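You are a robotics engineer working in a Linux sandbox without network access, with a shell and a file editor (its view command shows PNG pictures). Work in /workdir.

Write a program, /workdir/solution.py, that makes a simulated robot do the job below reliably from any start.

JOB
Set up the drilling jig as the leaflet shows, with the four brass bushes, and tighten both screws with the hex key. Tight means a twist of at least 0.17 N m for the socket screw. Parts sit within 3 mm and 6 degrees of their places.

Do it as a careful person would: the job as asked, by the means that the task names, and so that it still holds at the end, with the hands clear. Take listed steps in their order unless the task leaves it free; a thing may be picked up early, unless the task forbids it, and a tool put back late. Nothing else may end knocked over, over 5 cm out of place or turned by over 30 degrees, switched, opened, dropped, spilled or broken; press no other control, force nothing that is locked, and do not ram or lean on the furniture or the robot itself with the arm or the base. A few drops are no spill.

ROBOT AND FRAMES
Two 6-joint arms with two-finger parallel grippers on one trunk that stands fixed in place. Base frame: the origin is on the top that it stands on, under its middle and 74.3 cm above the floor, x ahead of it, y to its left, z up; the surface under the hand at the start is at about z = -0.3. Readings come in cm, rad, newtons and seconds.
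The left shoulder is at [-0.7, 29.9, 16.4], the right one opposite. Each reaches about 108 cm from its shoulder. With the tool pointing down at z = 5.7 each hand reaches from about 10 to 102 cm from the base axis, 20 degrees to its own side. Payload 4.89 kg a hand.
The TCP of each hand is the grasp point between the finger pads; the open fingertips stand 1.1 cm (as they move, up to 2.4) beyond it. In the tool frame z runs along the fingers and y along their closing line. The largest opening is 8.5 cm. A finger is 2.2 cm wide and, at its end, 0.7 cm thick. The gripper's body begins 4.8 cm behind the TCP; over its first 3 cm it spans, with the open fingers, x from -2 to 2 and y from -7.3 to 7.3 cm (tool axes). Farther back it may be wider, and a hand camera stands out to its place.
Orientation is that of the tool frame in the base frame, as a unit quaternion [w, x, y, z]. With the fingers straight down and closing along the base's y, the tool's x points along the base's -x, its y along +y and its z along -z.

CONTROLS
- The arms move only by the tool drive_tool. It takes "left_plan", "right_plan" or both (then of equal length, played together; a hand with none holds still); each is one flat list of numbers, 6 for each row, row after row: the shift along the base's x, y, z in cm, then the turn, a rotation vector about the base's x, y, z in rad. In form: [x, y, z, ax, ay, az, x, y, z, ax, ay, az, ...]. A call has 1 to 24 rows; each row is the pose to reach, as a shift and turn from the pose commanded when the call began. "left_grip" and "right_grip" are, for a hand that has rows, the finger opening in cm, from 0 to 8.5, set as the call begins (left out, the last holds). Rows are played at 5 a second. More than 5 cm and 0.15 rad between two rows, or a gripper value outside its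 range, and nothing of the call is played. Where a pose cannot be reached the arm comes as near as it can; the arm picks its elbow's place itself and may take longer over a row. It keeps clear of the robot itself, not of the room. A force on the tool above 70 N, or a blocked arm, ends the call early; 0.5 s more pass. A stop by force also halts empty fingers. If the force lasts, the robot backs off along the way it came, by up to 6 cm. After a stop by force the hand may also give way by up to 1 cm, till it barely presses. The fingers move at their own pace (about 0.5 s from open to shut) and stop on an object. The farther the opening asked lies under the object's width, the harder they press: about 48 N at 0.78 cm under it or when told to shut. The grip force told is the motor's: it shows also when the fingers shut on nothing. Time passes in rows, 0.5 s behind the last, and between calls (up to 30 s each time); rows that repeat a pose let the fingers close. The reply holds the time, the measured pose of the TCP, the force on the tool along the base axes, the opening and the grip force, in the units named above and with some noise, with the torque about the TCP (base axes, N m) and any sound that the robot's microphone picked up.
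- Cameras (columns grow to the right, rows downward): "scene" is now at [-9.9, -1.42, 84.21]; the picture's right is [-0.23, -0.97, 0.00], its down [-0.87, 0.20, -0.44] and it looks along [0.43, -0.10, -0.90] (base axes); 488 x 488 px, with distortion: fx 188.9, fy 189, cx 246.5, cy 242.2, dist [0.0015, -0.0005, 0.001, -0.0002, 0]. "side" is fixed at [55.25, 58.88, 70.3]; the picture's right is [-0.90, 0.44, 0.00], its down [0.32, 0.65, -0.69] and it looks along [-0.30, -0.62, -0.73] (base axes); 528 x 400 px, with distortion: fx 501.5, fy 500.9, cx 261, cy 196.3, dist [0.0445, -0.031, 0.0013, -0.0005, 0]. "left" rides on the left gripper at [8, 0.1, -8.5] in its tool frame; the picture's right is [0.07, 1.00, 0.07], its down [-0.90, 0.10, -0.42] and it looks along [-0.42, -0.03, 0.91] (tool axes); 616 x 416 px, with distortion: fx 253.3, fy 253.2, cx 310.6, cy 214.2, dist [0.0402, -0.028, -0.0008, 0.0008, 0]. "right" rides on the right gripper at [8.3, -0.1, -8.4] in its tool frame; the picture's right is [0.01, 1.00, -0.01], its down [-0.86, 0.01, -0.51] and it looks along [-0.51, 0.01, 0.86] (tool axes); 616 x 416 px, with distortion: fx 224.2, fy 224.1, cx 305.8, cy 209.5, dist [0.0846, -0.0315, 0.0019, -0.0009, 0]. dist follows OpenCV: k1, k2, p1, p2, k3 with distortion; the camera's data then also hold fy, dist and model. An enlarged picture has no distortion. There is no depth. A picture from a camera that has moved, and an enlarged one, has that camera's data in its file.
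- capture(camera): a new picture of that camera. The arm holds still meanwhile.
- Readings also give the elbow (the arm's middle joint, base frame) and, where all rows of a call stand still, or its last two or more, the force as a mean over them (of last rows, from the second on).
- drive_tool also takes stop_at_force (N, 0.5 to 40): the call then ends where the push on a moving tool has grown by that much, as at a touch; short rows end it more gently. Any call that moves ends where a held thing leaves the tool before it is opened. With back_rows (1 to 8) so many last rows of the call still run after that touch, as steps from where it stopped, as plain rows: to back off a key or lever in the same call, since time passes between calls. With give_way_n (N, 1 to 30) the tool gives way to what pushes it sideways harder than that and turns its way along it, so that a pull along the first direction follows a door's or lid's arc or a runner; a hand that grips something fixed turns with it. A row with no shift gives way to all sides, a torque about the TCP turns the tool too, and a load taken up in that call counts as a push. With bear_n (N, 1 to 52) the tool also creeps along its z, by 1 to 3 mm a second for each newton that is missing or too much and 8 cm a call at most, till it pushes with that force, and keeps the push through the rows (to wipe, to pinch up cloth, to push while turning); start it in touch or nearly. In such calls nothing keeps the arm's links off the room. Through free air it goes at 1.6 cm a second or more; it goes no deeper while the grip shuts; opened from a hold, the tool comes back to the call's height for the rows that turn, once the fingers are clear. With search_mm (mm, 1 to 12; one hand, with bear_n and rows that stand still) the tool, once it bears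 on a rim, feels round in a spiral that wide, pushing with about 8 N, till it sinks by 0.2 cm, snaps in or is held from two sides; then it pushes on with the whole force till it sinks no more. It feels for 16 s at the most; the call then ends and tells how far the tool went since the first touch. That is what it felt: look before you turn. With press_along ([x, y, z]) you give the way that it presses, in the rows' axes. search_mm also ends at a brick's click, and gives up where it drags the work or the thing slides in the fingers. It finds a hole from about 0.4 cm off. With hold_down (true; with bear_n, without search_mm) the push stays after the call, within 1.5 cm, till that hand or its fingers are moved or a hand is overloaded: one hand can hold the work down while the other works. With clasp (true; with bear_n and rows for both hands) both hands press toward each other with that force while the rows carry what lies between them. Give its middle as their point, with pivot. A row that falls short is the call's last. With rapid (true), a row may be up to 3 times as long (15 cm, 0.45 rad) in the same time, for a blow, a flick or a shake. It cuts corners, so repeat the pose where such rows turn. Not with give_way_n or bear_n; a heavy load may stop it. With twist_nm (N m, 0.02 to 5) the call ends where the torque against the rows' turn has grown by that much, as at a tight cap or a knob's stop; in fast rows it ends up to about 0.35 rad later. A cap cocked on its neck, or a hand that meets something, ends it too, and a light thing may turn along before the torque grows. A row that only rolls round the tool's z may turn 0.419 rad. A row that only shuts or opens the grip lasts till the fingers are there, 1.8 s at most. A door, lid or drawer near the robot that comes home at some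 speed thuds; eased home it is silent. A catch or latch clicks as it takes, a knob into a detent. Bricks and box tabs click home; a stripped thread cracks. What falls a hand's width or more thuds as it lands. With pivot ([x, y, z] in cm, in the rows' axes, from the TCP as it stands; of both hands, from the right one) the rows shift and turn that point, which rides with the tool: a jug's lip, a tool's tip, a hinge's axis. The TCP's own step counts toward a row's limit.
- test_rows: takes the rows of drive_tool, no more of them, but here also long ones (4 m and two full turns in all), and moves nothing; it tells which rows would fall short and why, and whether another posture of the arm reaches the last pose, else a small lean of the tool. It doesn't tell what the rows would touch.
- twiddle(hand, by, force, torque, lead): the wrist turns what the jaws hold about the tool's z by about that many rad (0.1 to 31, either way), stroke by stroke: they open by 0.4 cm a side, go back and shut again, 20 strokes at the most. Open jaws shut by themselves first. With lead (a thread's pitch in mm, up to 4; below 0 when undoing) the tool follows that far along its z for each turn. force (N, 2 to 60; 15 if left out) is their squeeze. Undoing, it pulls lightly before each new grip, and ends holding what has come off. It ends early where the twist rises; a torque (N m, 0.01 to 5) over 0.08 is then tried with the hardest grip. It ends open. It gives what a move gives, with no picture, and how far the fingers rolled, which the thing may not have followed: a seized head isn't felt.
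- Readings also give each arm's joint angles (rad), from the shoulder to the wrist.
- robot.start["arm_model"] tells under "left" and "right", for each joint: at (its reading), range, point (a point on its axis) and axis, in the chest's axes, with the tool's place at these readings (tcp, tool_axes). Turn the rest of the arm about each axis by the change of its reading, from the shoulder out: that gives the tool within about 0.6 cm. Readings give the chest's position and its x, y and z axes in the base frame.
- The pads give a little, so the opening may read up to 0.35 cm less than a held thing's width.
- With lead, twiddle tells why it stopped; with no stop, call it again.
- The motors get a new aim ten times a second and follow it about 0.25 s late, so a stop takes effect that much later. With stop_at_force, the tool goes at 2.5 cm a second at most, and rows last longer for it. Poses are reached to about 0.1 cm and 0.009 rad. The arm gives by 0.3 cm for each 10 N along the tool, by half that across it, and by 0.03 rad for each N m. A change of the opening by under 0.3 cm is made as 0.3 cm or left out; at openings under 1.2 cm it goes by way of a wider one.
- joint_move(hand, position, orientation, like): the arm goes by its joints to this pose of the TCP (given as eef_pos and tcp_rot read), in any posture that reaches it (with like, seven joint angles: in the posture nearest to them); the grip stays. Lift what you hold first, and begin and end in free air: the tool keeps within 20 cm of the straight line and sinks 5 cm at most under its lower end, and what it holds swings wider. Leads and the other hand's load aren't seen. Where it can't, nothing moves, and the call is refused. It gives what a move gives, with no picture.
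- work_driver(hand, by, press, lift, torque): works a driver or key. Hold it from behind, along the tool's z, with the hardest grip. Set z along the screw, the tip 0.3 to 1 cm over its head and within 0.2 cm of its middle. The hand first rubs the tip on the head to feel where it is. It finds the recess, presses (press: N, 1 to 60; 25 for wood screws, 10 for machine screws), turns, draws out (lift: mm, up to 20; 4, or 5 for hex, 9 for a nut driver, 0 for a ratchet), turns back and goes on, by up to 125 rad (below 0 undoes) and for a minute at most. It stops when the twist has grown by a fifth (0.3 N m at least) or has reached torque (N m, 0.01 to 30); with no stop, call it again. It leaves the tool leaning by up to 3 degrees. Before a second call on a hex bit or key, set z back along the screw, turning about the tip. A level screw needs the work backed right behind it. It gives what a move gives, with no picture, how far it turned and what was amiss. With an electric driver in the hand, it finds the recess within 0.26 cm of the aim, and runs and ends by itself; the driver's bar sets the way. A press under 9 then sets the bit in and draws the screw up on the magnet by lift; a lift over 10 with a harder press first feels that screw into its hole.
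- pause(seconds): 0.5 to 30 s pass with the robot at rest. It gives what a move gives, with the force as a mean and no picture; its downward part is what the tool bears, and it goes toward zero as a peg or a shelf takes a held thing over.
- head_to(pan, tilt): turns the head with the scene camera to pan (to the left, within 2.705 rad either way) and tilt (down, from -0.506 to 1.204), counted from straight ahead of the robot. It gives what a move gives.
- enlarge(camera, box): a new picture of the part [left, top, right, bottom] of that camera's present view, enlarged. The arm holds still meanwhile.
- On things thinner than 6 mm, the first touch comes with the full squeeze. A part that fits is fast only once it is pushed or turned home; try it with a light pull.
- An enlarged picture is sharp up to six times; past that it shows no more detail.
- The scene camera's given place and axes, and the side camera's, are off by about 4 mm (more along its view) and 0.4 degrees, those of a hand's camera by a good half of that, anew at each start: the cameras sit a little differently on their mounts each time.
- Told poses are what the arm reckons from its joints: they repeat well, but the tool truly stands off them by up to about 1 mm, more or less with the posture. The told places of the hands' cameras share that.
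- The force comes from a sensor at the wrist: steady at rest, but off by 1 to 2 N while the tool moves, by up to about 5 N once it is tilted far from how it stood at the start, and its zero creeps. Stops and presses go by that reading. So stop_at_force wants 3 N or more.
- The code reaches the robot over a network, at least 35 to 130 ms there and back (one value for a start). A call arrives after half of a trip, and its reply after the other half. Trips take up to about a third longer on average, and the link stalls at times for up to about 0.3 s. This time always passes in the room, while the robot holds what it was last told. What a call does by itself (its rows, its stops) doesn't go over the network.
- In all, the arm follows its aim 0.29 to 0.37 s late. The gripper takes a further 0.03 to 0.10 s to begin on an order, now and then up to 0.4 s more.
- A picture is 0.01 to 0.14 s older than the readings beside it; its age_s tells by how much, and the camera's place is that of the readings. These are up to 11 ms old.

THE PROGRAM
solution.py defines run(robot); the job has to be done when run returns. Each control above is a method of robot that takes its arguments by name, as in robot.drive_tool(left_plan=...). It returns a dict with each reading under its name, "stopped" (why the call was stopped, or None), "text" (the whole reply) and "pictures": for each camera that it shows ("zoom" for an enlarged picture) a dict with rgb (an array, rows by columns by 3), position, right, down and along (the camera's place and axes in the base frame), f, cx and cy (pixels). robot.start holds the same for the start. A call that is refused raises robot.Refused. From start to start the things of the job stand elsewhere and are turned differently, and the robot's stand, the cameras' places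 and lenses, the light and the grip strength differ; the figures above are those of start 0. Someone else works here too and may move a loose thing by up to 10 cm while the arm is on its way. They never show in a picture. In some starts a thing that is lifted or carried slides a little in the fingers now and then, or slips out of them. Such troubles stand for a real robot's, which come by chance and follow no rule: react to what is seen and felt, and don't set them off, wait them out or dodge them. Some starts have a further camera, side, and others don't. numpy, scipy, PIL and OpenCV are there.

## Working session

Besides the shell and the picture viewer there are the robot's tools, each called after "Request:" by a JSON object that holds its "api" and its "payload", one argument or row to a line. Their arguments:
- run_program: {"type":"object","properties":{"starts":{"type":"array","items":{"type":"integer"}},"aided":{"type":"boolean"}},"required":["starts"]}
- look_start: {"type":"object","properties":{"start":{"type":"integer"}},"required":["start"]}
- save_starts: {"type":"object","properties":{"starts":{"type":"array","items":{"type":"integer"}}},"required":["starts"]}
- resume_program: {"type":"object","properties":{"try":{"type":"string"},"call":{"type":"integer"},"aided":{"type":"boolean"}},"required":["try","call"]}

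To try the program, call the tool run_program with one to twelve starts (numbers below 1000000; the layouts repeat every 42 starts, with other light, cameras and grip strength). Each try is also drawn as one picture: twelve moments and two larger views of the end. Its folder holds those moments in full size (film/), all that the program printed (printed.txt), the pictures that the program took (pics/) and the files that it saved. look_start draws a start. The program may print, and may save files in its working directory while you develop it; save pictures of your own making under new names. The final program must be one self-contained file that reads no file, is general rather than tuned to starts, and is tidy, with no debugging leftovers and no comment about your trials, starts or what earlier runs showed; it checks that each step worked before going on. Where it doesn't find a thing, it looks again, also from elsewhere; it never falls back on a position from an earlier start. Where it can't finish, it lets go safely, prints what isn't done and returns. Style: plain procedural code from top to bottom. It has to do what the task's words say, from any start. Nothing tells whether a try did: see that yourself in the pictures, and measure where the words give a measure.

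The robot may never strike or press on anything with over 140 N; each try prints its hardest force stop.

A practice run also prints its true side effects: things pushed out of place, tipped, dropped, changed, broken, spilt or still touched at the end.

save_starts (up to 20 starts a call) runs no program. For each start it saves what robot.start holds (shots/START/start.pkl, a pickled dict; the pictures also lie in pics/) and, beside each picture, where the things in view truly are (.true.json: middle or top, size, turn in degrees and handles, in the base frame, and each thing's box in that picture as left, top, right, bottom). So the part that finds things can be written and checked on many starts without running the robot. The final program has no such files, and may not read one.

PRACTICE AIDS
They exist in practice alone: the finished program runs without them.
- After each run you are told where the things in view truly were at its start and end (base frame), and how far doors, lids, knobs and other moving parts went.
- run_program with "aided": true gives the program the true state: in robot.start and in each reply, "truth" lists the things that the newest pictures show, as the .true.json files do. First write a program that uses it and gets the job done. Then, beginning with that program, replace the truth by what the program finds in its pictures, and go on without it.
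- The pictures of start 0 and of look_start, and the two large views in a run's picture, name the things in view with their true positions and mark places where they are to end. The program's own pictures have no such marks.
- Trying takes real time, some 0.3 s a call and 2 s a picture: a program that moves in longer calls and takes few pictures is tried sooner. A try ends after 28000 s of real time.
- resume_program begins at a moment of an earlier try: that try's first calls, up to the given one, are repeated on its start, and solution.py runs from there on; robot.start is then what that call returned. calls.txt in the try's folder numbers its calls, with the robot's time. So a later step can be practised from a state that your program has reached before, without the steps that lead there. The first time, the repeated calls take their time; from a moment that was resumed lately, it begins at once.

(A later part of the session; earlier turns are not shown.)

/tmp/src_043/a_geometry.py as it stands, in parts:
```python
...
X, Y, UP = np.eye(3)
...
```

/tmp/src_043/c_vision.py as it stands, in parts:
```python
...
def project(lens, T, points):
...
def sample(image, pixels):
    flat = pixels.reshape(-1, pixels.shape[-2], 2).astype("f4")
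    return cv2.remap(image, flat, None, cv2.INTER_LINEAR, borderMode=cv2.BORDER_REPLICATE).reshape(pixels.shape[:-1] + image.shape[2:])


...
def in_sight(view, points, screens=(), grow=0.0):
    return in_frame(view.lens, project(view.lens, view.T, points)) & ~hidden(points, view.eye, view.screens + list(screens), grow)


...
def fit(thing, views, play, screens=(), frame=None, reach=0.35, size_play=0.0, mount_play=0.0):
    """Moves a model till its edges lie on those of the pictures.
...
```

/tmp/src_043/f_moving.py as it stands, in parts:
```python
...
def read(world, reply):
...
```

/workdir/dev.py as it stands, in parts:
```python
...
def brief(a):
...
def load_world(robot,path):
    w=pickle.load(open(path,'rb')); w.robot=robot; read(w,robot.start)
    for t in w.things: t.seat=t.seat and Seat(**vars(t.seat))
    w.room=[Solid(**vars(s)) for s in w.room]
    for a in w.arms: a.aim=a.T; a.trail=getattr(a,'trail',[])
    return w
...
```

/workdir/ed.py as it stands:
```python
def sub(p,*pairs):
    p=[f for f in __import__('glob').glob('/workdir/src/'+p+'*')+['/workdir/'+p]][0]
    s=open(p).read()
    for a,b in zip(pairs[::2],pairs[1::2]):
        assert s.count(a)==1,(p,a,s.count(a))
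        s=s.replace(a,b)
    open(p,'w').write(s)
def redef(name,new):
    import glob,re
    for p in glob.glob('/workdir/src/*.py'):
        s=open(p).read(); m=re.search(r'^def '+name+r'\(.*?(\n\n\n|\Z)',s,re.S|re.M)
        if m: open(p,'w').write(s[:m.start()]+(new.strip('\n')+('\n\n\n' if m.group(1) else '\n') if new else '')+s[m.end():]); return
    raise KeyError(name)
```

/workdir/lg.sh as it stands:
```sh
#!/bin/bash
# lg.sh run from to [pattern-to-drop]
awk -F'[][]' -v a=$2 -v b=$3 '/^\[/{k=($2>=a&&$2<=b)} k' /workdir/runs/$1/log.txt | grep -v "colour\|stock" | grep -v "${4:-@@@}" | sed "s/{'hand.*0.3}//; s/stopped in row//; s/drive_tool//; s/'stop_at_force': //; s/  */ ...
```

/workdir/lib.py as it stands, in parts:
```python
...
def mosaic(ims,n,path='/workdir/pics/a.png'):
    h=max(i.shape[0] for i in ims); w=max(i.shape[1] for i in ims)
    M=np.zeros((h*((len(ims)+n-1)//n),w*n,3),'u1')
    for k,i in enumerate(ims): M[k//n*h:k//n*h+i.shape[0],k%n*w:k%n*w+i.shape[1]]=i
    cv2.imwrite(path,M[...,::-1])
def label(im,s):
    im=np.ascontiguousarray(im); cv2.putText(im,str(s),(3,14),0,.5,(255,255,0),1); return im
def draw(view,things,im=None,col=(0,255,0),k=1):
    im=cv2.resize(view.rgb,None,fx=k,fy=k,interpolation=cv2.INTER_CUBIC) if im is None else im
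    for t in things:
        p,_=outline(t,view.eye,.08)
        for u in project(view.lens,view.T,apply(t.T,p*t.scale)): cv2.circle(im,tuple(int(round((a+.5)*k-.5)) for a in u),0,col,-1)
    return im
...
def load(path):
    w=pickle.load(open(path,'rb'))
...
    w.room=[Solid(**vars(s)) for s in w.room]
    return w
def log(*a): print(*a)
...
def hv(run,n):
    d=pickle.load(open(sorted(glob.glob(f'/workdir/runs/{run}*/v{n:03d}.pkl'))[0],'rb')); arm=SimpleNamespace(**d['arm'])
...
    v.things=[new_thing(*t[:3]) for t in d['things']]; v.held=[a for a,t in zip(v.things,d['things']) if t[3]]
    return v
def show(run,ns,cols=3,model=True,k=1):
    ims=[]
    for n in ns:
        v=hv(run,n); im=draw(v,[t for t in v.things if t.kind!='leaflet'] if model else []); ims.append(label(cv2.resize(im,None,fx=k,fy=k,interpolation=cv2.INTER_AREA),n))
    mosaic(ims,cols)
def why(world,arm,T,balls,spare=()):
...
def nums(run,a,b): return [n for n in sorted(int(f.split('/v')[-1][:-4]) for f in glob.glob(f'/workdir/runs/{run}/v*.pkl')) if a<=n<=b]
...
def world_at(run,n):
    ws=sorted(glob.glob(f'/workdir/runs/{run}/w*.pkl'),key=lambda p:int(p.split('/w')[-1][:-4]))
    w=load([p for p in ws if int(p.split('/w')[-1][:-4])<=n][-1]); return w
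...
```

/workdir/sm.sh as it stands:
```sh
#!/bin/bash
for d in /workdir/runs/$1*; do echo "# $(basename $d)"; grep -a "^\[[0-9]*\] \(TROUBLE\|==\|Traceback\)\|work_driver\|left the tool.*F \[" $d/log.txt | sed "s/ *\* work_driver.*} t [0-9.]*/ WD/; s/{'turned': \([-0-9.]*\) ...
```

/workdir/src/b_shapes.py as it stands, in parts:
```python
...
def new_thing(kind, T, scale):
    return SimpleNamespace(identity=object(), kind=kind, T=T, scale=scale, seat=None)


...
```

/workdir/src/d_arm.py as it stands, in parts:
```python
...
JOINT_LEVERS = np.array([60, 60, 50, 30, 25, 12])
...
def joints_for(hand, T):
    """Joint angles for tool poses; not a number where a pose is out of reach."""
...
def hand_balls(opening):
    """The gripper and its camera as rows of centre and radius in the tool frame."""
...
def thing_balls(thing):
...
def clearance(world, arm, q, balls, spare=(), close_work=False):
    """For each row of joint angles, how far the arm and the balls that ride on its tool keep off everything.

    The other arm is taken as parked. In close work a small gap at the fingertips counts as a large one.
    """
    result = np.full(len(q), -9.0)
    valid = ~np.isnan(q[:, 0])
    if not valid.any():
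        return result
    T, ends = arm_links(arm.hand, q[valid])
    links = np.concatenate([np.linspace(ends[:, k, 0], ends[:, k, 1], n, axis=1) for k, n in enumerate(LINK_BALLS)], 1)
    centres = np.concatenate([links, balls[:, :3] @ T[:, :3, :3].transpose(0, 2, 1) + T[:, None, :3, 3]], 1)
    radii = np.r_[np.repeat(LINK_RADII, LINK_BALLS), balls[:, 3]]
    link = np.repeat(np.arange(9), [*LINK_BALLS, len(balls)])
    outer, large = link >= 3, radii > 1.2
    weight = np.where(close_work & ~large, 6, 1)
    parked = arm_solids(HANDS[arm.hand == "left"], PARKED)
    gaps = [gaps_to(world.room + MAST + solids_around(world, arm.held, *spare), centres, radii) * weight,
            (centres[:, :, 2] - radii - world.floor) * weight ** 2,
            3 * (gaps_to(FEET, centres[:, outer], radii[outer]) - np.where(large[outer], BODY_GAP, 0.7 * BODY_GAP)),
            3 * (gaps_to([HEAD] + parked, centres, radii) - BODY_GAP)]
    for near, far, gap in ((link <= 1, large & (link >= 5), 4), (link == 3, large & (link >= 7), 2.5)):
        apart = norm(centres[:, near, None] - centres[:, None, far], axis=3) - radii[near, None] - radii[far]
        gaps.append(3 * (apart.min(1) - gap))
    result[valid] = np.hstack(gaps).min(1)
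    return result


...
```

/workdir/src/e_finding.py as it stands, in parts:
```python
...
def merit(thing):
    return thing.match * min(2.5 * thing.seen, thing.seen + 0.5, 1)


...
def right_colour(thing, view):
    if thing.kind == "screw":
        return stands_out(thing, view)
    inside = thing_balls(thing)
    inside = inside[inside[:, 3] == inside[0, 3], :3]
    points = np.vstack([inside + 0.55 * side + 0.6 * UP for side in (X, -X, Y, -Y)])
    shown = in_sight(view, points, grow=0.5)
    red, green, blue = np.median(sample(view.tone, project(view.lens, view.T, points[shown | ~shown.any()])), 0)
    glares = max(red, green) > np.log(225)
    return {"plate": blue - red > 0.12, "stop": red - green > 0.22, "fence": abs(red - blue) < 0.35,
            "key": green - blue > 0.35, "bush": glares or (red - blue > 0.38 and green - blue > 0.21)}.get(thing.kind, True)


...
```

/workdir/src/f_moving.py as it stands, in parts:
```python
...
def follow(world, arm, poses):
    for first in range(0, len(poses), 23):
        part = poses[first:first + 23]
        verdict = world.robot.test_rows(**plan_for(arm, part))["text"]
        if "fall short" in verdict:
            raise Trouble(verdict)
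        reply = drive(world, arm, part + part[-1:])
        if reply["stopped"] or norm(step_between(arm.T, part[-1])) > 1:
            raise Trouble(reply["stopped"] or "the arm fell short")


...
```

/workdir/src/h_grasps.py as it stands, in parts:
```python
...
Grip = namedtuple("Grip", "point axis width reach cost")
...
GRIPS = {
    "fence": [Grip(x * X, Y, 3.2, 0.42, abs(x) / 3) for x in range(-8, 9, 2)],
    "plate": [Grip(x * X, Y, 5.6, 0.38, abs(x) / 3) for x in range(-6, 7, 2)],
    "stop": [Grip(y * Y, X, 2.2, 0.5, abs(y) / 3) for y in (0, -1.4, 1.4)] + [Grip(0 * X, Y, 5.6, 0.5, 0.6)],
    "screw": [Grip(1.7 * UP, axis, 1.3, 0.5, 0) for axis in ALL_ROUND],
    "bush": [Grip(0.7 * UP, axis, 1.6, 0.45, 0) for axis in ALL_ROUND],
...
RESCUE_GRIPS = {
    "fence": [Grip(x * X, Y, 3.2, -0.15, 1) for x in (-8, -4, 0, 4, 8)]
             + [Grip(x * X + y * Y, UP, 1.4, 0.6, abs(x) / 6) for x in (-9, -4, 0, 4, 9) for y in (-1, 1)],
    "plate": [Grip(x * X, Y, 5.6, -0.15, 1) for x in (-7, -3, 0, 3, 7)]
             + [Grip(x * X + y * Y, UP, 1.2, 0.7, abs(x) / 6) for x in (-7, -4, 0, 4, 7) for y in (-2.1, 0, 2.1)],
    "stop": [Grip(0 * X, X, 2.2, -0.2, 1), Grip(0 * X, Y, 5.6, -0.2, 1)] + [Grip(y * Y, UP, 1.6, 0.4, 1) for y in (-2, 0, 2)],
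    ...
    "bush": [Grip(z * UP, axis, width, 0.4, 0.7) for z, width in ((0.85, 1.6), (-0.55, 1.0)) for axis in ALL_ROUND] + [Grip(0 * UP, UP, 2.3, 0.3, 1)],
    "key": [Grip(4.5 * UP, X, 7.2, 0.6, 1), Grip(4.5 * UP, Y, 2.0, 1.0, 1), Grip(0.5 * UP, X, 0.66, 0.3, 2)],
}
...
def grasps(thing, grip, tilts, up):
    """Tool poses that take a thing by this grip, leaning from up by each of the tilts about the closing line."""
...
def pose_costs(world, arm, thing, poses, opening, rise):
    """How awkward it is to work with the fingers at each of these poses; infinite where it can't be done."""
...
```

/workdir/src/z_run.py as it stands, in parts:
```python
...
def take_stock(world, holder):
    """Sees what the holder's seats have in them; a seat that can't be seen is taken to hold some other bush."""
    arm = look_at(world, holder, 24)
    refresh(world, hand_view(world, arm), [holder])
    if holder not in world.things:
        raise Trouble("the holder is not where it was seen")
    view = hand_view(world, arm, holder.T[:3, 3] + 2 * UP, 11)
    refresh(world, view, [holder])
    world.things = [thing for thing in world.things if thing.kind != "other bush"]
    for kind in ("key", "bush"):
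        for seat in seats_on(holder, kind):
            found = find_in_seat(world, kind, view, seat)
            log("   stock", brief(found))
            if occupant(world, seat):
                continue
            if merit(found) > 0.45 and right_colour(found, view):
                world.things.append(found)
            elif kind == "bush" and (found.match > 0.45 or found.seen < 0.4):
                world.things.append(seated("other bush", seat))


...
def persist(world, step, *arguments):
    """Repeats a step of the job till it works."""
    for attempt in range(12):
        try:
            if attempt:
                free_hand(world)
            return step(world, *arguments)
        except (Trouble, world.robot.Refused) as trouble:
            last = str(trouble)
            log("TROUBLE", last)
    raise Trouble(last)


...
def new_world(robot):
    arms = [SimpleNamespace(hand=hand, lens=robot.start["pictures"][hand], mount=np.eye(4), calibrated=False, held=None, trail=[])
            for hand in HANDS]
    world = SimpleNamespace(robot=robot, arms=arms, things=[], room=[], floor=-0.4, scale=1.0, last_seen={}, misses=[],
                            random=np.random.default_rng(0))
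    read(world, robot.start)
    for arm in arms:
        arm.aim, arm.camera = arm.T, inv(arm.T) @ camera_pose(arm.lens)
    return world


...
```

```bash
cd /workdir && ls runs | tail -12 && cat exp/e26.py && W=330 ./lg.sh $(ls runs | grep '^045.*_4$' | head -1) 0 200 | head -20; cat lib.py
```

```text
044_start36
044_start39
044_start40
045_start0
045_start1
045_start3
045_start39
045_start4
045_start40
045_start41
045_start9
046_start4
def part_gaps(arm,q,balls):
    T,ends=arm_links(arm.hand,q)
    links=np.concatenate([np.linspace(ends[:,k,0],ends[:,k,1],n,axis=1) for k,n in enumerate(LINK_BALLS)],1)
    c=np.concatenate([links,balls[:,:3]@T[:,:3,:3].transpose(0,2,1)+T[:,None,:3,3]],1)
    r=np.r_[np.repeat(LINK_RADII,LINK_BALLS),balls[:,3]]; link=np.repeat(np.arange(9),[*LINK_BALLS,len(balls)])
    return gaps_to(MAST,c,r).min(1),np.where(link>=3,gaps_to(FEET,c,r),9).min(1)
def run2(robot):
    global BODY_GAP
    world=new_world(robot)
    for arm in world.arms: fold_up(world,arm)
    rng=np.random.default_rng(1); out=[]
    for arm in world.arms:
        set_fingers(world,arm,4.5); balls=hand_balls(4.5)
        N=40000; P=np.tile(np.eye(4),(N,1,1))
        P[:,:3,:3]=Rotation.from_euler('zxy',rng.uniform(-1,1,(N,3))*[np.pi,.6,.6]+[0,0,np.pi]).as_matrix(); P[:,:3,3]=rng.uniform([0,-60,1],[45,60,20],(N,3))
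        q=joints_for(arm.hand,P); q=q[~np.isnan(q[:,0])]
        BODY_GAP=2.0
        q=np.vstack([x[clearance(world,arm,x,balls)>0] for x in np.array_split(q,40)])
        m,f=part_gaps(arm,q,balls)
        for idx in (np.flatnonzero((m<4)&(f>5.9))[:70],np.flatnonzero((f<5)&(m>5.9))[:150]):
            for i in idx:
                way=route(world,arm,q[i],balls)
                if way is None: continue
                rows=joint_rows(arm.hand,way); rows=[rows[int(k)] for k in np.linspace(0,len(rows)-1,min(24,len(rows)))]
                try: t=robot.test_rows(**plan_for(arm,rows))['text']
                except robot.Refused as e: t='refused'
                out.append((arm.hand,q[i],m[i],f[i],len(rows),t))
    pickle.dump(out,open('probe.pkl','wb'))
import glob,pickle,time,json,sys,os
for _f in sorted(glob.glob('/workdir/src/*.py')): exec(compile(open(_f).read(),_f,'exec'))
np.set_printoptions(suppress=True,precision=2,linewidth=200)
def truth(s):
    out={}
    for f in sorted(glob.glob(f'/workdir/shots/{s}/pics/*.true.json')):
        for t in json.load(open(f))['things']: out[(t['name'],*t['centre'])]=t
    return list(out.values())
def mosaic(ims,n,path='/workdir/pics/a.png'):
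    h=max(i.shape[0] for i in ims); w=max(i.shape[1] for i in ims)
    M=np.zeros((h*((len(ims)+n-1)//n),w*n,3),'u1')
    for k,i in enumerate(ims): M[k//n*h:k//n*h+i.shape[0],k%n*w:k%n*w+i.shape[1]]=i
    cv2.imwrite(path,M[...,::-1])
def label(im,s):
    im=np.ascontiguousarray(im); cv2.putText(im,str(s),(3,14),0,.5,(255,255,0),1); return im
def draw(view,things,im=None,col=(0,255,0),k=1):
    im=cv2.resize(view.rgb,None,fx=k,fy=k,interpolation=cv2.INTER_CUBIC) if im is None else im
    for t in things:
        p,_=outline(t,view.eye,.08)
        for u in project(view.lens,view.T,apply(t.T,p*t.scale)): cv2.circle(im,tuple(int(round((a+.5)*k-.5)) for a in u),0,col,-1)
    return im
def stitched(d,f=1000):
    p=d['wide'][0]; T=camera_pose(p); yc=(p['position']-p['along']*p['position'][2]/p['along'][2])[1]
    L=dict(position=p['position'],right=p['right'],down=p['down'],along=p['along'],f=f,cx=0,cy=0)
    uv=project(L,T,[[x,yc+y,0] for x in (-6,60) for y in (-62,62)]); lo,hi=np.maximum(uv.min(0),-1100),np.minimum(uv.max(0),1100); L['cx'],L['cy']=-lo; W,H=(hi-lo).astype(int)
    u,v=np.meshgrid(np.arange(W),np.arange(H)); P=apply(T,np.dstack([(u-L['cx'])/f,(v-L['cy'])/f,1+0*u]))
    im=sample(p['rgb'],project(p,T,P))
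    for t in d['tiles']:
        px=project(t,camera_pose(t),P); m=in_frame(t,px); im[m]=sample(t['rgb'],px)[m]
    L['rgb']=im; return L,np.array([28,yc,0])
NAMES={'jig fence':'fence','side stop':'stop','bush plate':'plate','socket screw':'screw','bush holder':'holder','leaflet':'leaflet','hex key':'key','brass bush':'bush'}
def load(path):
    w=pickle.load(open(path,'rb'))
    for t in w.things: t.seat=t.seat and Seat(**{"any_turn":t.kind in ROUND,**vars(t.seat)})
    w.room=[Solid(**vars(s)) for s in w.room]
    return w
def log(*a): print(*a)
exec(open('/workdir/dev.py').read().split('def brief')[1].split('def log')[0].join(['def brief','']))
def hv(run,n):
    d=pickle.load(open(sorted(glob.glob(f'/workdir/runs/{run}*/v{n:03d}.pkl'))[0],'rb')); arm=SimpleNamespace(**d['arm'])
    v=new_view(d['lens'],d['mount'],finger_solids(arm)+MAST+FEET+BASE_PLATES); v.arm=arm; v.truth=d['truth']; v.floor=d['floor']; v.mount=d['mount']
    v.things=[new_thing(*t[:3]) for t in d['things']]; v.held=[a for a,t in zip(v.things,d['things']) if t[3]]
    return v
def show(run,ns,cols=3,model=True,k=1):
    ims=[]
    for n in ns:
        v=hv(run,n); im=draw(v,[t for t in v.things if t.kind!='leaflet'] if model else []); ims.append(label(cv2.resize(im,None,fx=k,fy=k,interpolation=cv2.INTER_AREA),n))
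    mosaic(ims,cols)
def why(world,arm,T,balls,spare=()):
    q=joints_for(arm.hand,T)
    if np.isnan(q).any(): return 'ik'
    T,ends=arm_links(arm.hand,q)
    links=np.concatenate([np.linspace(ends[:,k,0],ends[:,k,1],n,axis=1) for k,n in enumerate(LINK_BALLS)],1)
    c=np.concatenate([links,balls[:,:3]@T[:,:3,:3].transpose(0,2,1)+T[:,None,:3,3]],1)
    r=np.r_[np.repeat(LINK_RADII,LINK_BALLS),balls[:,3]]; link=np.repeat(np.arange(9),[*LINK_BALLS,len(balls)])
    G={t.kind:gaps_to(solids_of(t),c,r) for t in world.things if t not in spare}
    G.update(room=gaps_to(world.room,c,r),floor=c[...,2]-r-world.floor,feet=np.where(link>=3,gaps_to(FEET,c,r)-BODY_GAP,9),mast=gaps_to(MAST+[HEAD],c,r)-BODY_GAP,parked=gaps_to(arm_solids(HANDS[arm.hand=='left'],PARKED),c,r)-BODY_GAP)
    return ' '.join(f'{k}:{g.min():.2f}(L{link[g.argmin()]} r{r[g.argmin()]})' for k,g in G.items() if g.min()<.05) or 'ok %.2f'%clearance(world,arm,q,balls,spare,True)[0]
def nums(run,a,b): return [n for n in sorted(int(f.split('/v')[-1][:-4]) for f in glob.glob(f'/workdir/runs/{run}/v*.pkl')) if a<=n<=b]
def crops(run,a,b,p,r=60,k=2,most=12):
    ims=[]
    for n in nums(run,a,b):
        D=pickle.load(open(f'/workdir/runs/{run}/v{n:03d}.pkl','rb')); T=camera_pose(D['lens'])@D['mount']; u=project(D['lens'],T,p)
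        if in_frame(D['lens'],u) and (p-T[:3,3])@T[:3,2]>3:
            x,y=u.astype(int); im=cv2.copyMakeBorder(D['lens']['rgb'],r,r,r,r,0)[y:y+2*r,x:x+2*r]; ims.append(((p-T[:3,3])@T[:3,2]/D['lens']['f'],label(cv2.resize(im,None,fx=k,fy=k),n)))
    return [i for _,i in sorted(ims,key=lambda x:x[0])[:most]]
def world_at(run,n):
    ws=sorted(glob.glob(f'/workdir/runs/{run}/w*.pkl'),key=lambda p:int(p.split('/w')[-1][:-4]))
    w=load([p for p in ws if int(p.split('/w')[-1][:-4])<=n][-1]); return w
def stages(w,thing,seat):
    for st in range(4):
        t0=time.time(); plan=choose_grasp(w,thing,seat)
        if plan and (plan.total<AWKWARD or st): print('   final',brief(plan)); return True
        spot=better_place(w,thing,seat,plan.total-1.5 if plan else np.inf); how=''
        if not spot: print('   final' if plan else '   STUCK',brief(plan),'%.0fs'%(time.time()-t0)); return bool(plan)
        p=choose_grasp(w,thing,spot); print('  ',how,brief(spot),'zax',seat_pose(spot)[:3,2],brief(p),'w%.1f'%p.width,'%.0fs'%(time.time()-t0))
        thing.T=seat_pose(spot); thing.seat=None if spot.support.kind=='table' else spot; w.arms.sort(key=lambda a:a is not p.arm)awk: fatal: cannot open file `/workdir/runs/0/log.txt' for reading: No such file or directory
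```

```bash
cd /workdir && W=420 ./lg.sh 045_start4 0 200 | head -12; python3 -c "
import pickle
o=pickle.load(open('runs/046_start4/probe.pkl','rb'))
import collections
print(len(o))
seen=set()
for x in o:
    k=x[-1][:25]
    if 'short' in x[-1] and len(seen)<3 and k not in seen: seen.add(k); print(x[4],x[-1])
"; ls runs/045_start4 | head -20
```

```text
[0] DROPS {'key': 0, 'bush': 2}
[15] == get_bearings
[39] cal <jig [25.71 -0.83 0.74] yaw -93.3 tilt 0.0 m0.80 s0.96> 0.9425 [-0.01 0.08 -0.35 -0.2 -0.01 0.24]
[43] find holder [ 25.68 -26.91 1.8 ] [12 12] [<holder [ 25.68 -26.91 1.8 ] yaw -93.6 tilt 0.0 m0.77 s1.00>] -> [<holder [ 25.64 -26.95 1.77] yaw -93.5 tilt 0.0 m0.74 s0.85>]
[43] == install fence
[43] grasp <fence [22.31 44.97 0.56] yaw 82.6 tilt 0.0 m0.95 s1.00> plan(right 4.16 4.55 zin[ 0.15 -0. -0.99])
[75] cal <jig [25.7 -0.87 0.71] yaw -93.3 tilt 0.0 m0.84 s0.95> 0.9425 [ 0.17 0.02 0.38 -0.2 0.5 0.04]
[77] pick <fence [22.31 44.97 0.56] yaw 82.6 tilt 0.0 m0.95 s1.00> seat(jig,[29.67 -1.1 2.21]) TROUBLE right hand would fall short: row 15 (row 15: the arm would meet the robot's body; short by 0.4 cm and 0.017 rad; no clear posture reaches the last pose from here; it does with the tool turned by [0.20
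[77] install fence seat(jig,[29.67 -1.1 2.21]) TROUBLE right hand would fall short: row 15 (row 15: the arm would meet the robot's body; short by 0.4 cm and 0.017 rad; no clear posture reaches the last pose from here; it does with the tool turned by [0.20
[77] TROUBLE right hand would fall short: row 15 (row 15: the arm would meet the robot's body; short by 0.4 cm and 0.017 rad; no clear posture reaches the last pose from here; it does with the tool turned by [0.209, 0.157, 0.035] rad about the base axes)
[78] free_hand -> None
[78] grasp <fence [22.31 44.97 0.56] yaw 82.6 tilt 0.0 m0.95 s1.00> plan(right 3.36 3.74 zin[ 0.15 -0. -0.99])
438
24 left hand would fall short: row 24 (row 24: the arm would meet the robot's body; short by 4.0 cm and 4.485 rad; another posture of the arm reaches the last pose)
24 right hand would fall short: row 22 (row 22: the arm would meet the robot's body; short by 3.8 cm and 3.473 rad; another posture of the arm reaches the last pose)
calls.txt
film
film.png
log.txt
pics
printed.txt
solution.py
v018.pkl
v021.pkl
v024.pkl
v027.pkl
v030.pkl
v033.pkl
v036.pkl
v039.pkl
v042.pkl
v043.pkl
v052.pkl
v055.pkl
v058.pkl
```

```bash
cd /workdir && grep -a stock runs/045_start4/log.txt | head -9 | cut -c1-100; python3 -c "
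exec(open('lib.py').read())
show('045_start4',[42,43],2,False)
"; head -22 src/a_geometry.py
```

```text
[43]    stock <key [ 31.47 -24.46   5.58] yaw -93.0 tilt 0.4 m0.95 s0.68>
[43]    stock <bush [ 20.82 -20.99   3.71] yaw -93.5 tilt 0.0 m0.90 s0.71>
[43]    stock <bush [ 20.59 -24.75   3.71] yaw -93.5 tilt 0.0 m0.90 s0.72>
[43]    stock <bush [ 20.37 -28.52   3.7 ] yaw -93.5 tilt 0.0 m0.81 s0.72>
[43]    stock <bush [ 20.14 -32.3    3.71] yaw -93.5 tilt 0.0 m0.75 s0.71>
[43]    stock <bush [ 25.53 -21.28   3.7 ] yaw -93.5 tilt 0.0 m0.85 s0.74>
[43]    stock <bush [ 25.31 -25.06   3.71] yaw -93.5 tilt 0.0 m0.69 s0.33>
[43]    stock <bush [ 25.06 -28.8    3.71] yaw -93.5 tilt 0.0 m0.00 s0.00>
[43]    stock <bush [ 24.83 -32.56   3.71] yaw -93.5 tilt 0.0 m0.00 s0.00>
"""Sets up the drilling jig: fence, side stop, bush plate, two screws (tightened), four brass bushes.

Lengths are in cm and angles in rad; poses are 4 x 4 matrices in the base frame. Things are found by
matching the edges of small solid models to the pictures, and the same models keep the arms clear.
"""
import contextlib
import functools
import itertools
from collections import namedtuple
from types import SimpleNamespace

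import cv2
import numpy as np
from numpy.linalg import inv, norm
from scipy.sparse.csgraph import dijkstra
from scipy.spatial.transform import Rotation

X, Y, UP = np.eye(3)
HANDS = ("left", "right")


# ---------------------------------------------------------------- poses and solids
```

View /workdir/pics/a.png

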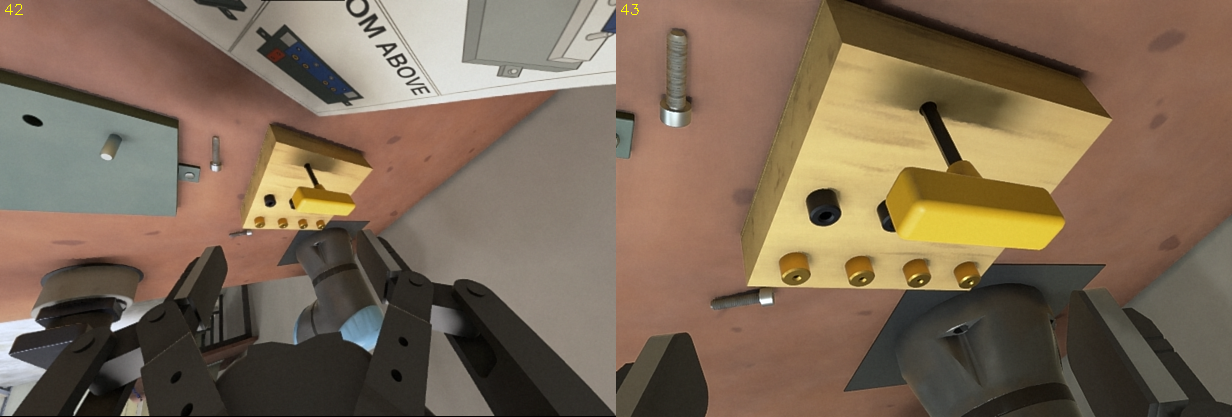

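```bash
cd /workdir && python3 - <<'E'
exec(open('ed.py').read())
sub('a_','import itertools\n','import itertools\nimport re\n')
sub('b_','scale=scale, seat=None)','scale=scale, seat=None, screens=())')
sub('e_','shown = in_sight(view, points, grow=0.5)','shown = in_sight(view, points, thing.screens, 0.5)')
sub('z_','if merit(found) > 0.45 and right_colour(found, view):','if min(merit(found), found.seen) > 0.45 and right_colour(found, view):',
 'held=None, trail=[])\n            for','held=None,\n                            trail=[], refused=[]) for',
 '''    """Repeats a step of the job till it works."""
''','''    """Repeats a step of the job till it works."""
    for arm in world.arms:
        arm.refused = []
''')
sub('f_','''        if "fall short" in verdict:
''','''        short = re.search(r"fall short\\D*(\\d+)", verdict)
        if short:
            arm.refused.append(np.nan_to_num(joints_for(arm.hand, part[int(short[1]) - 1])))
''')
sub('d_','''    for near, far, gap in ((link <= 1''','''    gaps += [norm((q[valid, None] - posture) * JOINT_LEVERS, axis=2) - 4 * len(arm.refused) for posture in arm.refused]
    for near, far, gap in ((link <= 1''',
'''    The other arm is taken as parked. In close work a small gap at the fingertips counts as a large one.
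''','''    The other arm is taken as parked. In close work a small gap at the fingertips counts as a large one.
    Postures that the robot has refused count as obstacles, which grow with each refusal.
''')
E
grep -ah "fall short" runs/*/log.txt | sed 's/.*\(hand would fall short.\{0,40\}\).*/\1/' | sed 's/[0-9]\+/N/g' | sort | uniq -c
./sm.sh 045 | grep -A1 "start0\|start39\|start40\|start9" | cut -c1-700
```

```text
      3 hand would fall short: row N (row N: joint N at its end (N is
     36 hand would fall short: row N (row N: the arm would meet the
      9 hand would fall short: row N (row N: the arm would meet the r
      6 hand would fall short: row N, N (row N: the arm would meet th
      3 hand would fall short: row N, N, N, N, N, N, N, N (ro
# 045_start0
45: fence;105: plate;132: screw;195: screw;284: tighten;297: ! FORCED <key 34.05 -9.72 15.14: yaw -92.8 tilt 0.3>;300: ! dropped;316: ! there is no way to grasp the key;320: ! there is no way to grasp the key;324: ! there is no way to grasp the key;328: ! there is no way to grasp the key;332: ! there is no way to grasp the key;336: ! there is no way to grasp the key;340: ! there is no way to grasp the key;344: ! there is no way to grasp the key;348: ! there is no way to grasp the key;352: ! there is no way to grasp the key;356: ! there is no way to grasp the key;
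--
# 045_start39
47: fence;105: plate;132: screw;174: ! left hand would fall short: row 2, 3 (row 2: the arm;187: ! left hand would fall short: row 3 (row 3: the arm wo;245: screw;306: tighten;338: WD 8.412;343: ! FORCED <key 34.32 -3.39 13.26: yaw -133.6 tilt 0.2>;346: ! dropped;364: ! the key is not where it was seen;392: ! the key is not where it was seen;407: ! the key is not where it was seen;425: ! the key is not where it was seen;468: ! the key is not where it was seen;479: ! the key is not where it was seen;496: ! the key is not where it was seen;511: ! the key is not where it was seen;526: ! the key is not where it was seen;544: ! the key is not where it was seen;565: ! the key is not where it was s
--
# 045_start40
45: fence;113: plate;140: screw;186: SLIP;186: ! the screw did not come up;228: screw;319: tighten;334: ! FORCED <key 40.23 -20.18 15.72: yaw -60.0 tilt 0.;337: ! dropped;358: ! the fingers met something beside the key;455: ! the key does not go in;456: ! the key can't be brought to its place as it is held;457: ! the key can't be brought to its place as it is held;458: ! the key can't be brought to its place as it is held;459: ! the key can't be brought to its place as it is held;460: ! the key can't be brought to its place as it is held;461: ! the key can't be brought to its place as it is held;462: ! the key can't be brought to its place as it is held;463: ! the key can't be brought to its
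--
# 045_start9
49: fence;137: plate;166: screw;233: screw;266: tighten;283: ! the key lies badly in the fingers;312: ! FORCED <key 36.62 -6.44 14.19: yaw -93.9 tilt 3.5 m;315: ! dropped;426: WD 10.14;450: WD TIGHT 8.238;461: tighten;484: WD 9.233;508: WD TIGHT 6.702;518: put_key_back;557: ! FORCED <bush 27.59 -1.58 8.79: yaw -85.3 tilt 0.5 ;560: ! dropped;749: ! no bush is to be seen;829: ! no bush is to be seen;915: ! no bush is to be seen;1006: ! no bush is to be seen;1086: ! no bush is to be seen;1147: ! there is no way to grasp the bush;1151: ! the bush is not where it was seen;1244: ! no bush is to be seen;1318: ! no bush is to be seen;1398: ! no bush is to be seen;1479: ! no bush is to be seen;1557: 
```

```bash
cd /workdir && W=200 ./lg.sh 045_start0 300 320 "find key" | head -14; W=220 ./lg.sh 045_start39 346 392 | head -24; python3 -c "
exec(open('lib.py').read())
ims=[]
for run,ns in (('045_start0',nums('045_start0',310,316)[-1:]),('045_start39',nums('045_start39',346,364)[-3:])):
  for n in ns:
    v=hv(run,n); ims.append(label(draw(v,[t for t in v.things if t.kind=='key']),n))
mosaic(ims,2)
"
```

```text
[300] tighten seat(plate,[33.63 -7.74 10.34]) TROUBLE dropped
[300] TROUBLE dropped
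[301] forget <key [34.05 -9.73 15.13] yaw -92.8 tilt 0.3> -> None
[301] free_hand -> None
[304] find key [ 40.59 -17.04 0.28] [26 26] -> []
[309] find key [18.55 -0.81 0.28] [26 26] -> [<key [ 18.31 -23.36 0.42] yaw 109.2 tilt 85.9 m0.74 s0.95>]
[310] find key [ 18.31 -23.36 0.42] [3 3] -> [<key [ 18.23 -23.34 0.95] yaw 112.8 tilt 79.0 m0.75 s1.00>]
[313] find key [ 18.23 -23.34 0.95] [3 3] [<key [ 18.23 -23.34 0.95] yaw 112.8 tilt 79.0 m0.75 s1.00>] -> [<key [ 18.11 -23.29 0.42] yaw 110.1 tilt 85.9 m0.67 s0.94>]
[313] examine <key [ 18.16 -23.35 0.95] yaw 112.6 tilt 79.0 m0.75 s1.00> -> <key [ 18.16 -23.35 0.95] yaw 112.6 tilt 79.0 m0.75 s1.00>
[313] search_by_hand key 5 -> <key [ 18.16 -23.35 0.95] yaw 112.6 tilt 79.0 m0.75 s1.00>
[316] find key [ 18.16 -23.35 0.95] [3 3] [<key [ 18.16 -23.35 0.95] yaw 112.6 tilt 79.0 m0.75 s1.00>] -> [<key [ 17.91 -23.28 0.43] yaw 110.8 tilt 85.9 m0.68 s0.94>]
[316] examine <key [ 18.14 -23.31 0.96] yaw 112.7 tilt 79.0 m0.75 s1.00> -> <key [ 18.14 -23.31 0.96] yaw 112.7 tilt 79.0 m0.75 s1.00>
[316] better_place <key [ 18.14 -23.31 0.96] yaw 112.7 tilt 79.0 m0.75 s1.00> seat(plate,[33.63 -7.74 10.34]) inf -> None
[316] grasp <key [ 18.14 -23.31 0.96] yaw 112.7 tilt 79.0 m0.75 s1.00> None
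[346] tighten seat(plate,[34.28 -3.41 9.14]) TROUBLE dropped
[346] TROUBLE dropped
[347] forget <key [34.32 -3.38 13.24] yaw -133.6 tilt 0.2> -> None
[347] free_hand -> None
[350] find key [40.21 -3.31 -0.32] [26 26] -> []
[353] find key [ 13.05 -15.48 -0.32] [26 26] -> [<key [11.11 -2.39 -0.22] yaw -146.3 tilt 85.9 m0.45 s1.00>]
[354] find key [11.11 -2.39 -0.22] [3 3] -> [<key [ 9.95 -0.88 -0.23] yaw -145.9 tilt 85.9 m0.67 s1.00>]
[357] find key [ 9.95 -0.88 -0.23] [3 3] [<key [ 9.95 -0.88 -0.23] yaw -145.9 tilt 85.9 m0.67 s1.00>] -> [<key [10.05 -0.87 -0.23] yaw -145.8 tilt 85.9 m0.74 s1.00>]
[357] examine <key [10.05 -0.87 -0.23] yaw -145.8 tilt 85.9 m0.67 s1.00> -> <key [10.05 -0.87 -0.23] yaw -145.8 tilt 85.9 m0.67 s1.00>
[357] search_by_hand key 5 -> <key [10.05 -0.87 -0.23] yaw -145.8 tilt 85.9 m0.67 s1.00>
[360] find key [10.05 -0.87 -0.23] [3 3] [<key [10.05 -0.87 -0.23] yaw -145.8 tilt 85.9 m0.67 s1.00>] -> [<key [10. -0.89 -0.23] yaw -146.5 tilt 85.9 m0.71 s1.00>]
[360] examine <key [10. -0.89 -0.23] yaw -146.5 tilt 85.9 m0.67 s1.00> -> <key [10. -0.89 -0.23] yaw -146.5 tilt 85.9 m0.67 s1.00>
[360] better_place <key [10. -0.89 -0.23] yaw -146.5 tilt 85.9 m0.67 s1.00> seat(plate,[34.28 -3.41 9.14]) inf -> seat(table,[47. 24.81 -0.22])
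[360] grasp <key [10. -0.89 -0.23] yaw -146.5 tilt 85.9 m0.67 s1.00> plan(left 4.42 5.10 zin[-0. -0.86 0.5 ])
[364] find key [10. -0.89 -0.23] [12 12] [<key [10. -0.89 -0.23] yaw -146.5 tilt 85.9 m0.67 s1.00>] -> []
[364] forget <key [10. -0.89 -0.23] yaw -146.5 tilt 85.9 m0.67 s1.00> -> None
[364] pick <key [10. -0.89 -0.23] yaw -146.5 tilt 85.9 m0.67 s1.00> seat(table,[47. 24.81 -0.22]) TROUBLE the key is not where it was seen
[364] tighten seat(plate,[34.28 -3.41 9.14]) TROUBLE the key is not where it was seen
[364] TROUBLE the key is not where it was seen
[365] free_hand -> None
[368] find key [10.29 -1.91 -0.32] [26 26] -> []
[371] find key [ 6.95 13.19 -0.32] [26 26] -> []
[376] find key [ 11.59 -15.82 -0.32] [26 26] -> []
[379] find key [15. 20.23 -0.32] [26 26] -> [<key [5.96 0.26 4.37] yaw -87.5 tilt 180.0 m0.58 s0.66> <key [10.76 -1.06 1.17] yaw 117.6 tilt 71.0 m0.57 s1.00>]
```

View /workdir/pics/a.png

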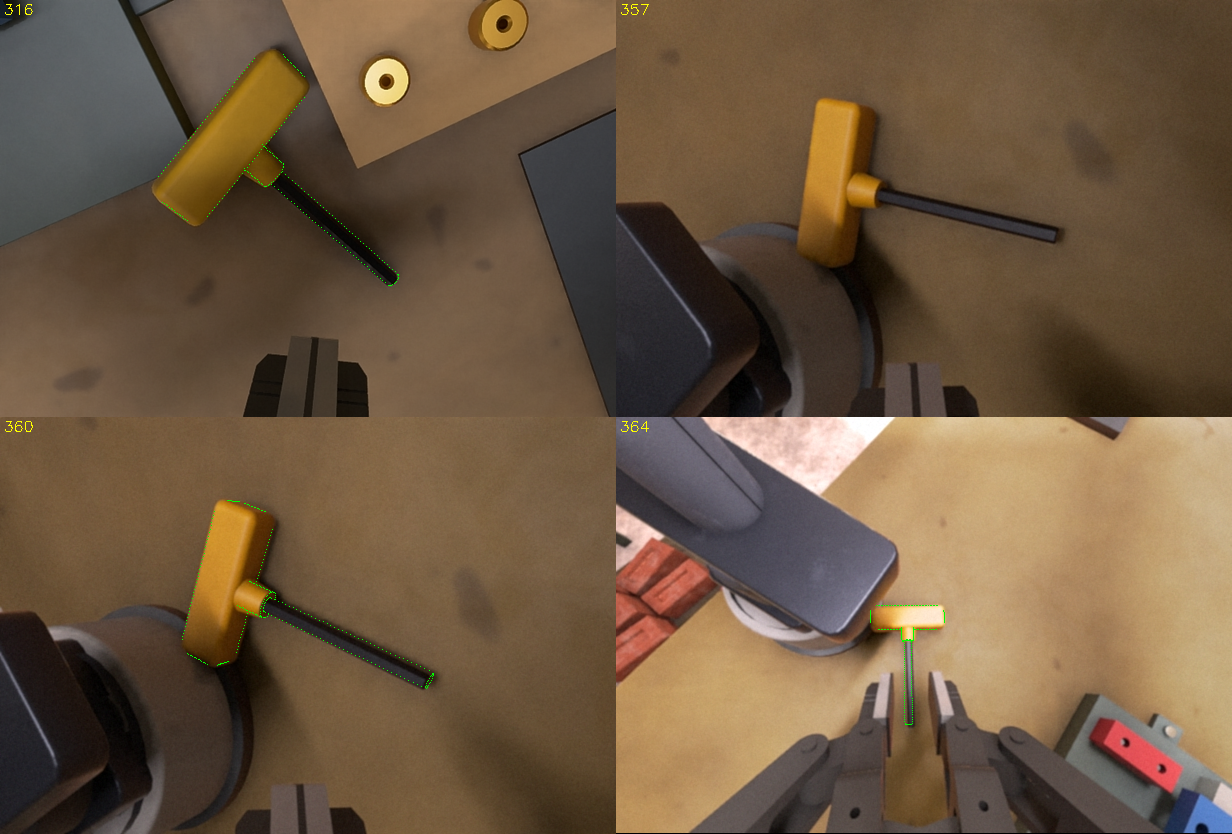

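```bash
cd /workdir && cat >> lib.py <<'E'

_load=load
def load(path):
    w=_load(path)
    for a in w.arms: a.refused=[]
    for t in w.things: t.screens=()
    return w
E
python3 - <<'E'
exec(open('ed.py').read())
sub('dev.py',"a.aim=a.T; a.trail","a.aim=a.T; a.refused=[]; a.trail")
E
cat > t.py <<'E'
exec(open('lib.py').read())
v=hv('045_start39',364); k=[t for t in v.things if t.kind=='key'][0]
f=fit(k,[v],[0.3, 0.3, 0.03, 0, 0, 0.05],[],reach=.25); print(brief(f),right_colour(f,v))
inside=thing_balls(f); inside=inside[inside[:,3]==inside[0,3],:3]
print(np.exp(np.median(sample(v.tone,project(v.lens,v.T,inside+.6*UP)),0))-40)
w=world_at('045_start0',316); v=hv('045_start0',316); k=[t for t in v.things if t.kind=='key'][0]
w.things=[t for t in w.things if t.kind!='key']+[k]
import collections
for a in w.arms:
    a.held=None
    for g in GRIPS['key']+RESCUE_GRIPS['key']+[Grip(-2*UP,X,.66,.3,2),Grip(-4*UP,X,.66,.3,2)]:
        P=grasps(k,g,np.arange(-8,9)*.15,UP)
        c=collections.Counter(re.sub(r':[-0-9.]*\(L\d r[0-9.]*\)| [0-9.-]+$','',why(w,a,T,hand_balls(g.width+.6),[k])) for T in P)
        print(a.hand,g.point,g.axis,c.most_common(5),np.min(pose_costs(w,a,k,P,g.width+.6,0),initial=99))
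E
python3 t.py
```

```text
<key [10.05 -0.96 -0.24] yaw -145.8 tilt 85.9 m0.86 s1.00> False
[251.96 226.67 185.28]
left [0.  0.  4.5] [1. 0. 0.] [('holder floor', 12), ('jig holder plate fence floor', 8), ('jig holder floor feet mast parked', 6), ('ik', 2), ('holder floor feet mast', 2)] 99.0
left [0.  0.  4.5] [1. 0. 0.] [('holder', 16), ('holder feet mast parked', 5), ('holder floor feet mast parked', 3), ('jig holder plate fence floor', 3), ('holder feet mast', 2)] 99.0
left [0.  0.  4.5] [0. 1. 0.] [] 99.0
left [0.  0.  0.5] [1. 0. 0.] [('holder', 14), ('feet mast parked', 5), ('floor feet mast parked', 3), ('jig holder plate fence floor', 3), ('holder feet mast parked', 2)] 99.0
left [-0. -0. -2.] [1. 0. 0.] [('holder', 11), ('feet mast parked', 9), ('floor feet mast parked', 3), ('feet', 3), ('jig holder plate fence floor', 3)] 2.676414401394187
left [-0. -0. -4.] [1. 0. 0.] [('floor feet mast parked', 12), ('holder floor', 7), ('floor feet', 5), ('jig holder floor', 5), ('floor', 3)] 99.0
right [0.  0.  4.5] [1. 0. 0.] [('ik', 18), ('holder floor', 8), ('jig holder plate fence floor', 8)] 99.0
right [0.  0.  4.5] [1. 0. 0.] [('ik', 18), ('holder', 10), ('jig holder plate fence floor', 3), ('jig holder plate fence', 2), ('jig holder plate', 1)] 99.0
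right [0.  0.  4.5] [0. 1. 0.] [] 99.0
right [0.  0.  0.5] [1. 0. 0.] [('ik', 20), ('holder', 8), ('jig holder plate fence floor', 3), ('jig holder plate fence', 2), ('holder plate', 1)] 99.0
right [-0. -0. -2.] [1. 0. 0.] [('ik', 20), ('holder', 9), ('jig holder plate fence floor', 3), ('jig holder plate', 1), ('jig holder plate fence', 1)] 99.0
right [-0. -0. -4.] [1. 0. 0.] [('ik', 22), ('holder floor', 7), ('jig holder floor', 5)] 99.0
```

```bash
cd /workdir && python3 - <<'E'
exec(open('ed.py').read())
sub('h_','''    "key": [Grip(4.5 * UP, X, 7.2, 0.6, 1), Grip(4.5 * UP, Y, 2.0, 1.0, 1), Grip(0.5 * UP, X, 0.66, 0.3, 2)],''',
'''    "key": [Grip(4.5 * UP, X, 7.2, 0.6, 1), Grip(4.5 * UP, Y, 2.0, 1.0, 1)] + [Grip(z * UP, X, 0.66, 0.3, 2.3 - z / 2) for z in (0.5, -1, -2.5)],''')
sub('e_','''"key": green - blue > 0.35, "bush": glares or (red - blue > 0.38 and green - blue > 0.21)}.get(thing.kind, True)''',
'''"key": green - blue > (0.05 if red > np.log(280) else 0.35),
            "bush": glares or (red - blue > 0.38 and green - blue > 0.21)}.get(thing.kind, True)''')
E
W=200 ./lg.sh 045_start40 358 457 "find key\|examine" | head -50; python3 -c "
exec(open('lib.py').read())
print(nums('045_start40',358,457))
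"
```

```text
[358] * {6} t 540.8 9 (left hand): touch {} [46.57, -18.16, 3.28] F [0.4, -0.1, 0.8] M [0.03, -0.01, -0.02] 8.36
[358] pick <key [ 41.85 -19.63 0.22] yaw 107.5 tilt 85.9 m0.82 s1.00> seat(holder,[ 39.46 -34.07 5.41]) TROUBLE the fingers met something beside the key
[358] tighten seat(plate,[35.78 -4.87 10. ]) TROUBLE the fingers met something beside the key
[358] TROUBLE the fingers met something beside the key
[360] free_hand -> None
[363] find key [ 41.85 -19.63 0.22] [3 3] [<key [ 41.85 -19.63 0.22] yaw 107.5 tilt 85.9 m0.82 s1.00>] -> [<key [ 41.81 -19.6 0.22] yaw 107.0 tilt 85.9 m0.89 s1.00>]
[363] better_place <key [ 41.81 -19.59 0.21] yaw 107.0 tilt 85.9 m0.82 s1.00> seat(plate,[35.78 -4.87 10. ]) inf -> seat(holder,[ 39.46 -34.07 5.41])
[363] grasp <key [ 41.81 -19.59 0.21] yaw 107.0 tilt 85.9 m0.82 s1.00> plan(left 3.10 6.25 zin[-0. -0.87 -0.5 ])
[367] find holder [ 33.92 -37.46 1.54] [12 12] [<holder [ 33.92 -37.46 1.54] yaw -85.1 tilt 0.0 m0.85 s1.00>] -> [<holder [ 33.8 -37.32 1.54] yaw -85.0 tilt 0.0 m0.79 s0.45>]
[368] inspect <key [ 41.83 -19.63 0.47] yaw 107.5 tilt 89.3 m0.89 s0.74> 0.44
[374] measure_grip left -> <key [ 41.78 -19.63 4.44] yaw 107.4 tilt 89.3 m0.98 s0.21>
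[374] pick <key [ 41.78 -19.63 4.44] yaw 107.4 tilt 89.3 m0.82 s1.00> seat(holder,[ 39.33 -33.92 5.41]) -> left
[379] measure_grip left -> <key [ 39.31 -33.88 13.04] yaw 50.2 tilt 0.1 m1.00 s0.20>
[389] sight [np.int64(104), np.int64(104), np.int64(109)]
[392] measure_grip left -> <key [ 39.23 -33.9 10.52] yaw 50.3 tilt 0.2 m0.98 s0.21>
[392] off [ 0.39 -0.11 -5.09 0.01 0.15 -0. ] <holder [ 34.04 -37.35 1.55] yaw -85.6 tilt 0.0 m0.91 s0.30>
[395] measure_grip left -> <key [ 39.68 -34.06 9.35] yaw 50.4 tilt 0.1 m0.98 s0.21>
[395] off [ 0.01 -0. -3.97 0.08 0.12 -0. ] <holder [ 34.1 -37.37 1.51] yaw -86.0 tilt 0.0 m0.91 s0.29>
[398] * {6} t 581.5 5 (left hand): touch {} [37.88, -32.57, 9.92] F [0.3, -0.4, -1.3] M [-0.15, -0.25, -0.02] 0.68
[398] gap 3.573649338596762
[399] * {'bear_n': 12, 'search_mm': 3, 'press_along': [0, 0, -1]} t 598.9 {'the left tool went since the first touch': [-0.08, 0.26, -0.16]} [37.78, -32.26, 9.75] F [-2.9, -0.8, 5.5] M [-0.21, -0.23, 
[400] * {10} t 600.6 5 (left hand): touch {} [37.87, -32.27, 9.75] F [-0.5, -0.9, -0.7] M [-0.15, -0.24, 0.01] 0.61
[400] gap 3.41343066655718
[401] * {'bear_n': 12, 'search_mm': 3, 'press_along': [0, 0, -1]} t 617.9 {'the left tool went since the first touch': [-0.21, 0.15, -0.14]} [37.63, -32.15, 9.64] F [-0.5, -1.7, 5.2] M [-0.28, -0.35, 
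[402] * {10} t 619.6 5 (left hand): touch {} [37.58, -32.16, 9.64] F [0.1, -0.5, -1.1] M [-0.15, -0.34, 0.0] 0.57
[402] gap end 3.315936526164667
[404] measure_grip left -> <key [ 39.39 -33.66 12.28] yaw 50.3 tilt 0.3 m0.58 s0.18>
[416] sight [np.int64(101), np.int64(99), np.int64(106)]
[419] measure_grip left -> <key [ 39.66 -33.94 10.44] yaw -10.9 tilt 0.3 m0.53 s0.18>
[419] off [ 0.08 -0.06 -5.01 -0.21 0.19 0. ] <holder [ 34.17 -37.34 1.56] yaw -85.6 tilt 0.0 m0.73 s0.36>
[422] measure_grip left -> <key [ 39.77 -33.92 9.39] yaw -11.0 tilt 0.3 m0.53 s0.18>
[422] off [-0.04 -0.03 -3.97 -0.22 0.14 0. ] <holder [ 34.15 -37.29 1.55] yaw -85.7 tilt 0.0 m0.76 s0.36>
[425] * {6} t 640.1 5 (left hand): touch {} [40.22, -31.75, 9.65] F [0.6, -0.6, -1.0] M [-0.07, 0.06, -0.09] 0.57
[425] gap 3.66432073851582
[426] * {'bear_n': 12, 'search_mm': 3, 'press_along': [0, 0, -1]} t 657.5 {'the left tool went since the first touch': [-0.09, -0.24, -0.11]} [40.16, -32.0, 9.52] F [1.4, 1.0, 4.7] M [-0.17, 0.02, -0.
[427] * {10} t 659.0 4 (left hand): touch {} [40.11, -32.03, 9.49] F [1.0, -0.8, -0.1] M [-0.17, 0.1, -0.13] 0.57
[427] gap end 3.530789158142091
[431] measure_grip left -> <key [ 39.62 -33.86 13.07] yaw 49.5 tilt 0.5 m0.58 s0.18>
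[443] sight [np.int64(102), np.int64(113), np.int64(114)]
[446] measure_grip left -> <key [ 39.71 -33.88 10.55] yaw -10.7 tilt 0.2 m0.55 s0.18>
[446] off [ 0.01 -0.12 -5.11 -0.07 -0.24 0. ] <holder [ 34.15 -37.34 1.56] yaw -85.6 tilt 0.0 m0.76 s0.35>
[449] measure_grip left -> <key [ 39.72 -33.99 9.45] yaw -10.7 tilt 0.3 m0.53 s0.18>
[449] off [ 0.01 0.03 -4.03 -0.07 -0.26 0. ] <holder [ 34.15 -37.3 1.55] yaw -85.7 tilt 0.0 m0.77 s0.35>
[452] * {6} t 683.6 5 (left hand): touch {} [40.13, -32.1, 9.44] F [0.6, -0.3, -1.1] M [-0.12, 0.08, -0.06] 0.57
[452] gap 3.6320345977684108
[453] * {'bear_n': 12, 'search_mm': 3, 'press_along': [0, 0, -1]} t 701.0 {'the left tool went since the first touch': [-0.26, -0.04, -0.12]} [39.89, -32.1, 9.31] F [1.7, -2.2, 5.6] M [-0.4, 0.06, 0.0
[454] * {10} t 702.5 5 (left hand): touch {} [39.8, -32.08, 9.33] F [0.9, -0.6, -0.9] M [-0.1, 0.08, -0.08] 0.61
[454] gap end 3.53888067937073
[455] put left seat(holder,[ 39.73 -33.96 5.42]) TROUBLE the key does not go in
[455] tighten seat(plate,[35.78 -4.87 10. ]) TROUBLE the key does not go in
[363, 367, 368, 374, 379, 380, 383, 386, 389, 392, 395, 404, 405, 410, 413, 416, 419, 422, 431, 432, 437, 440, 443, 446, 449]
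```

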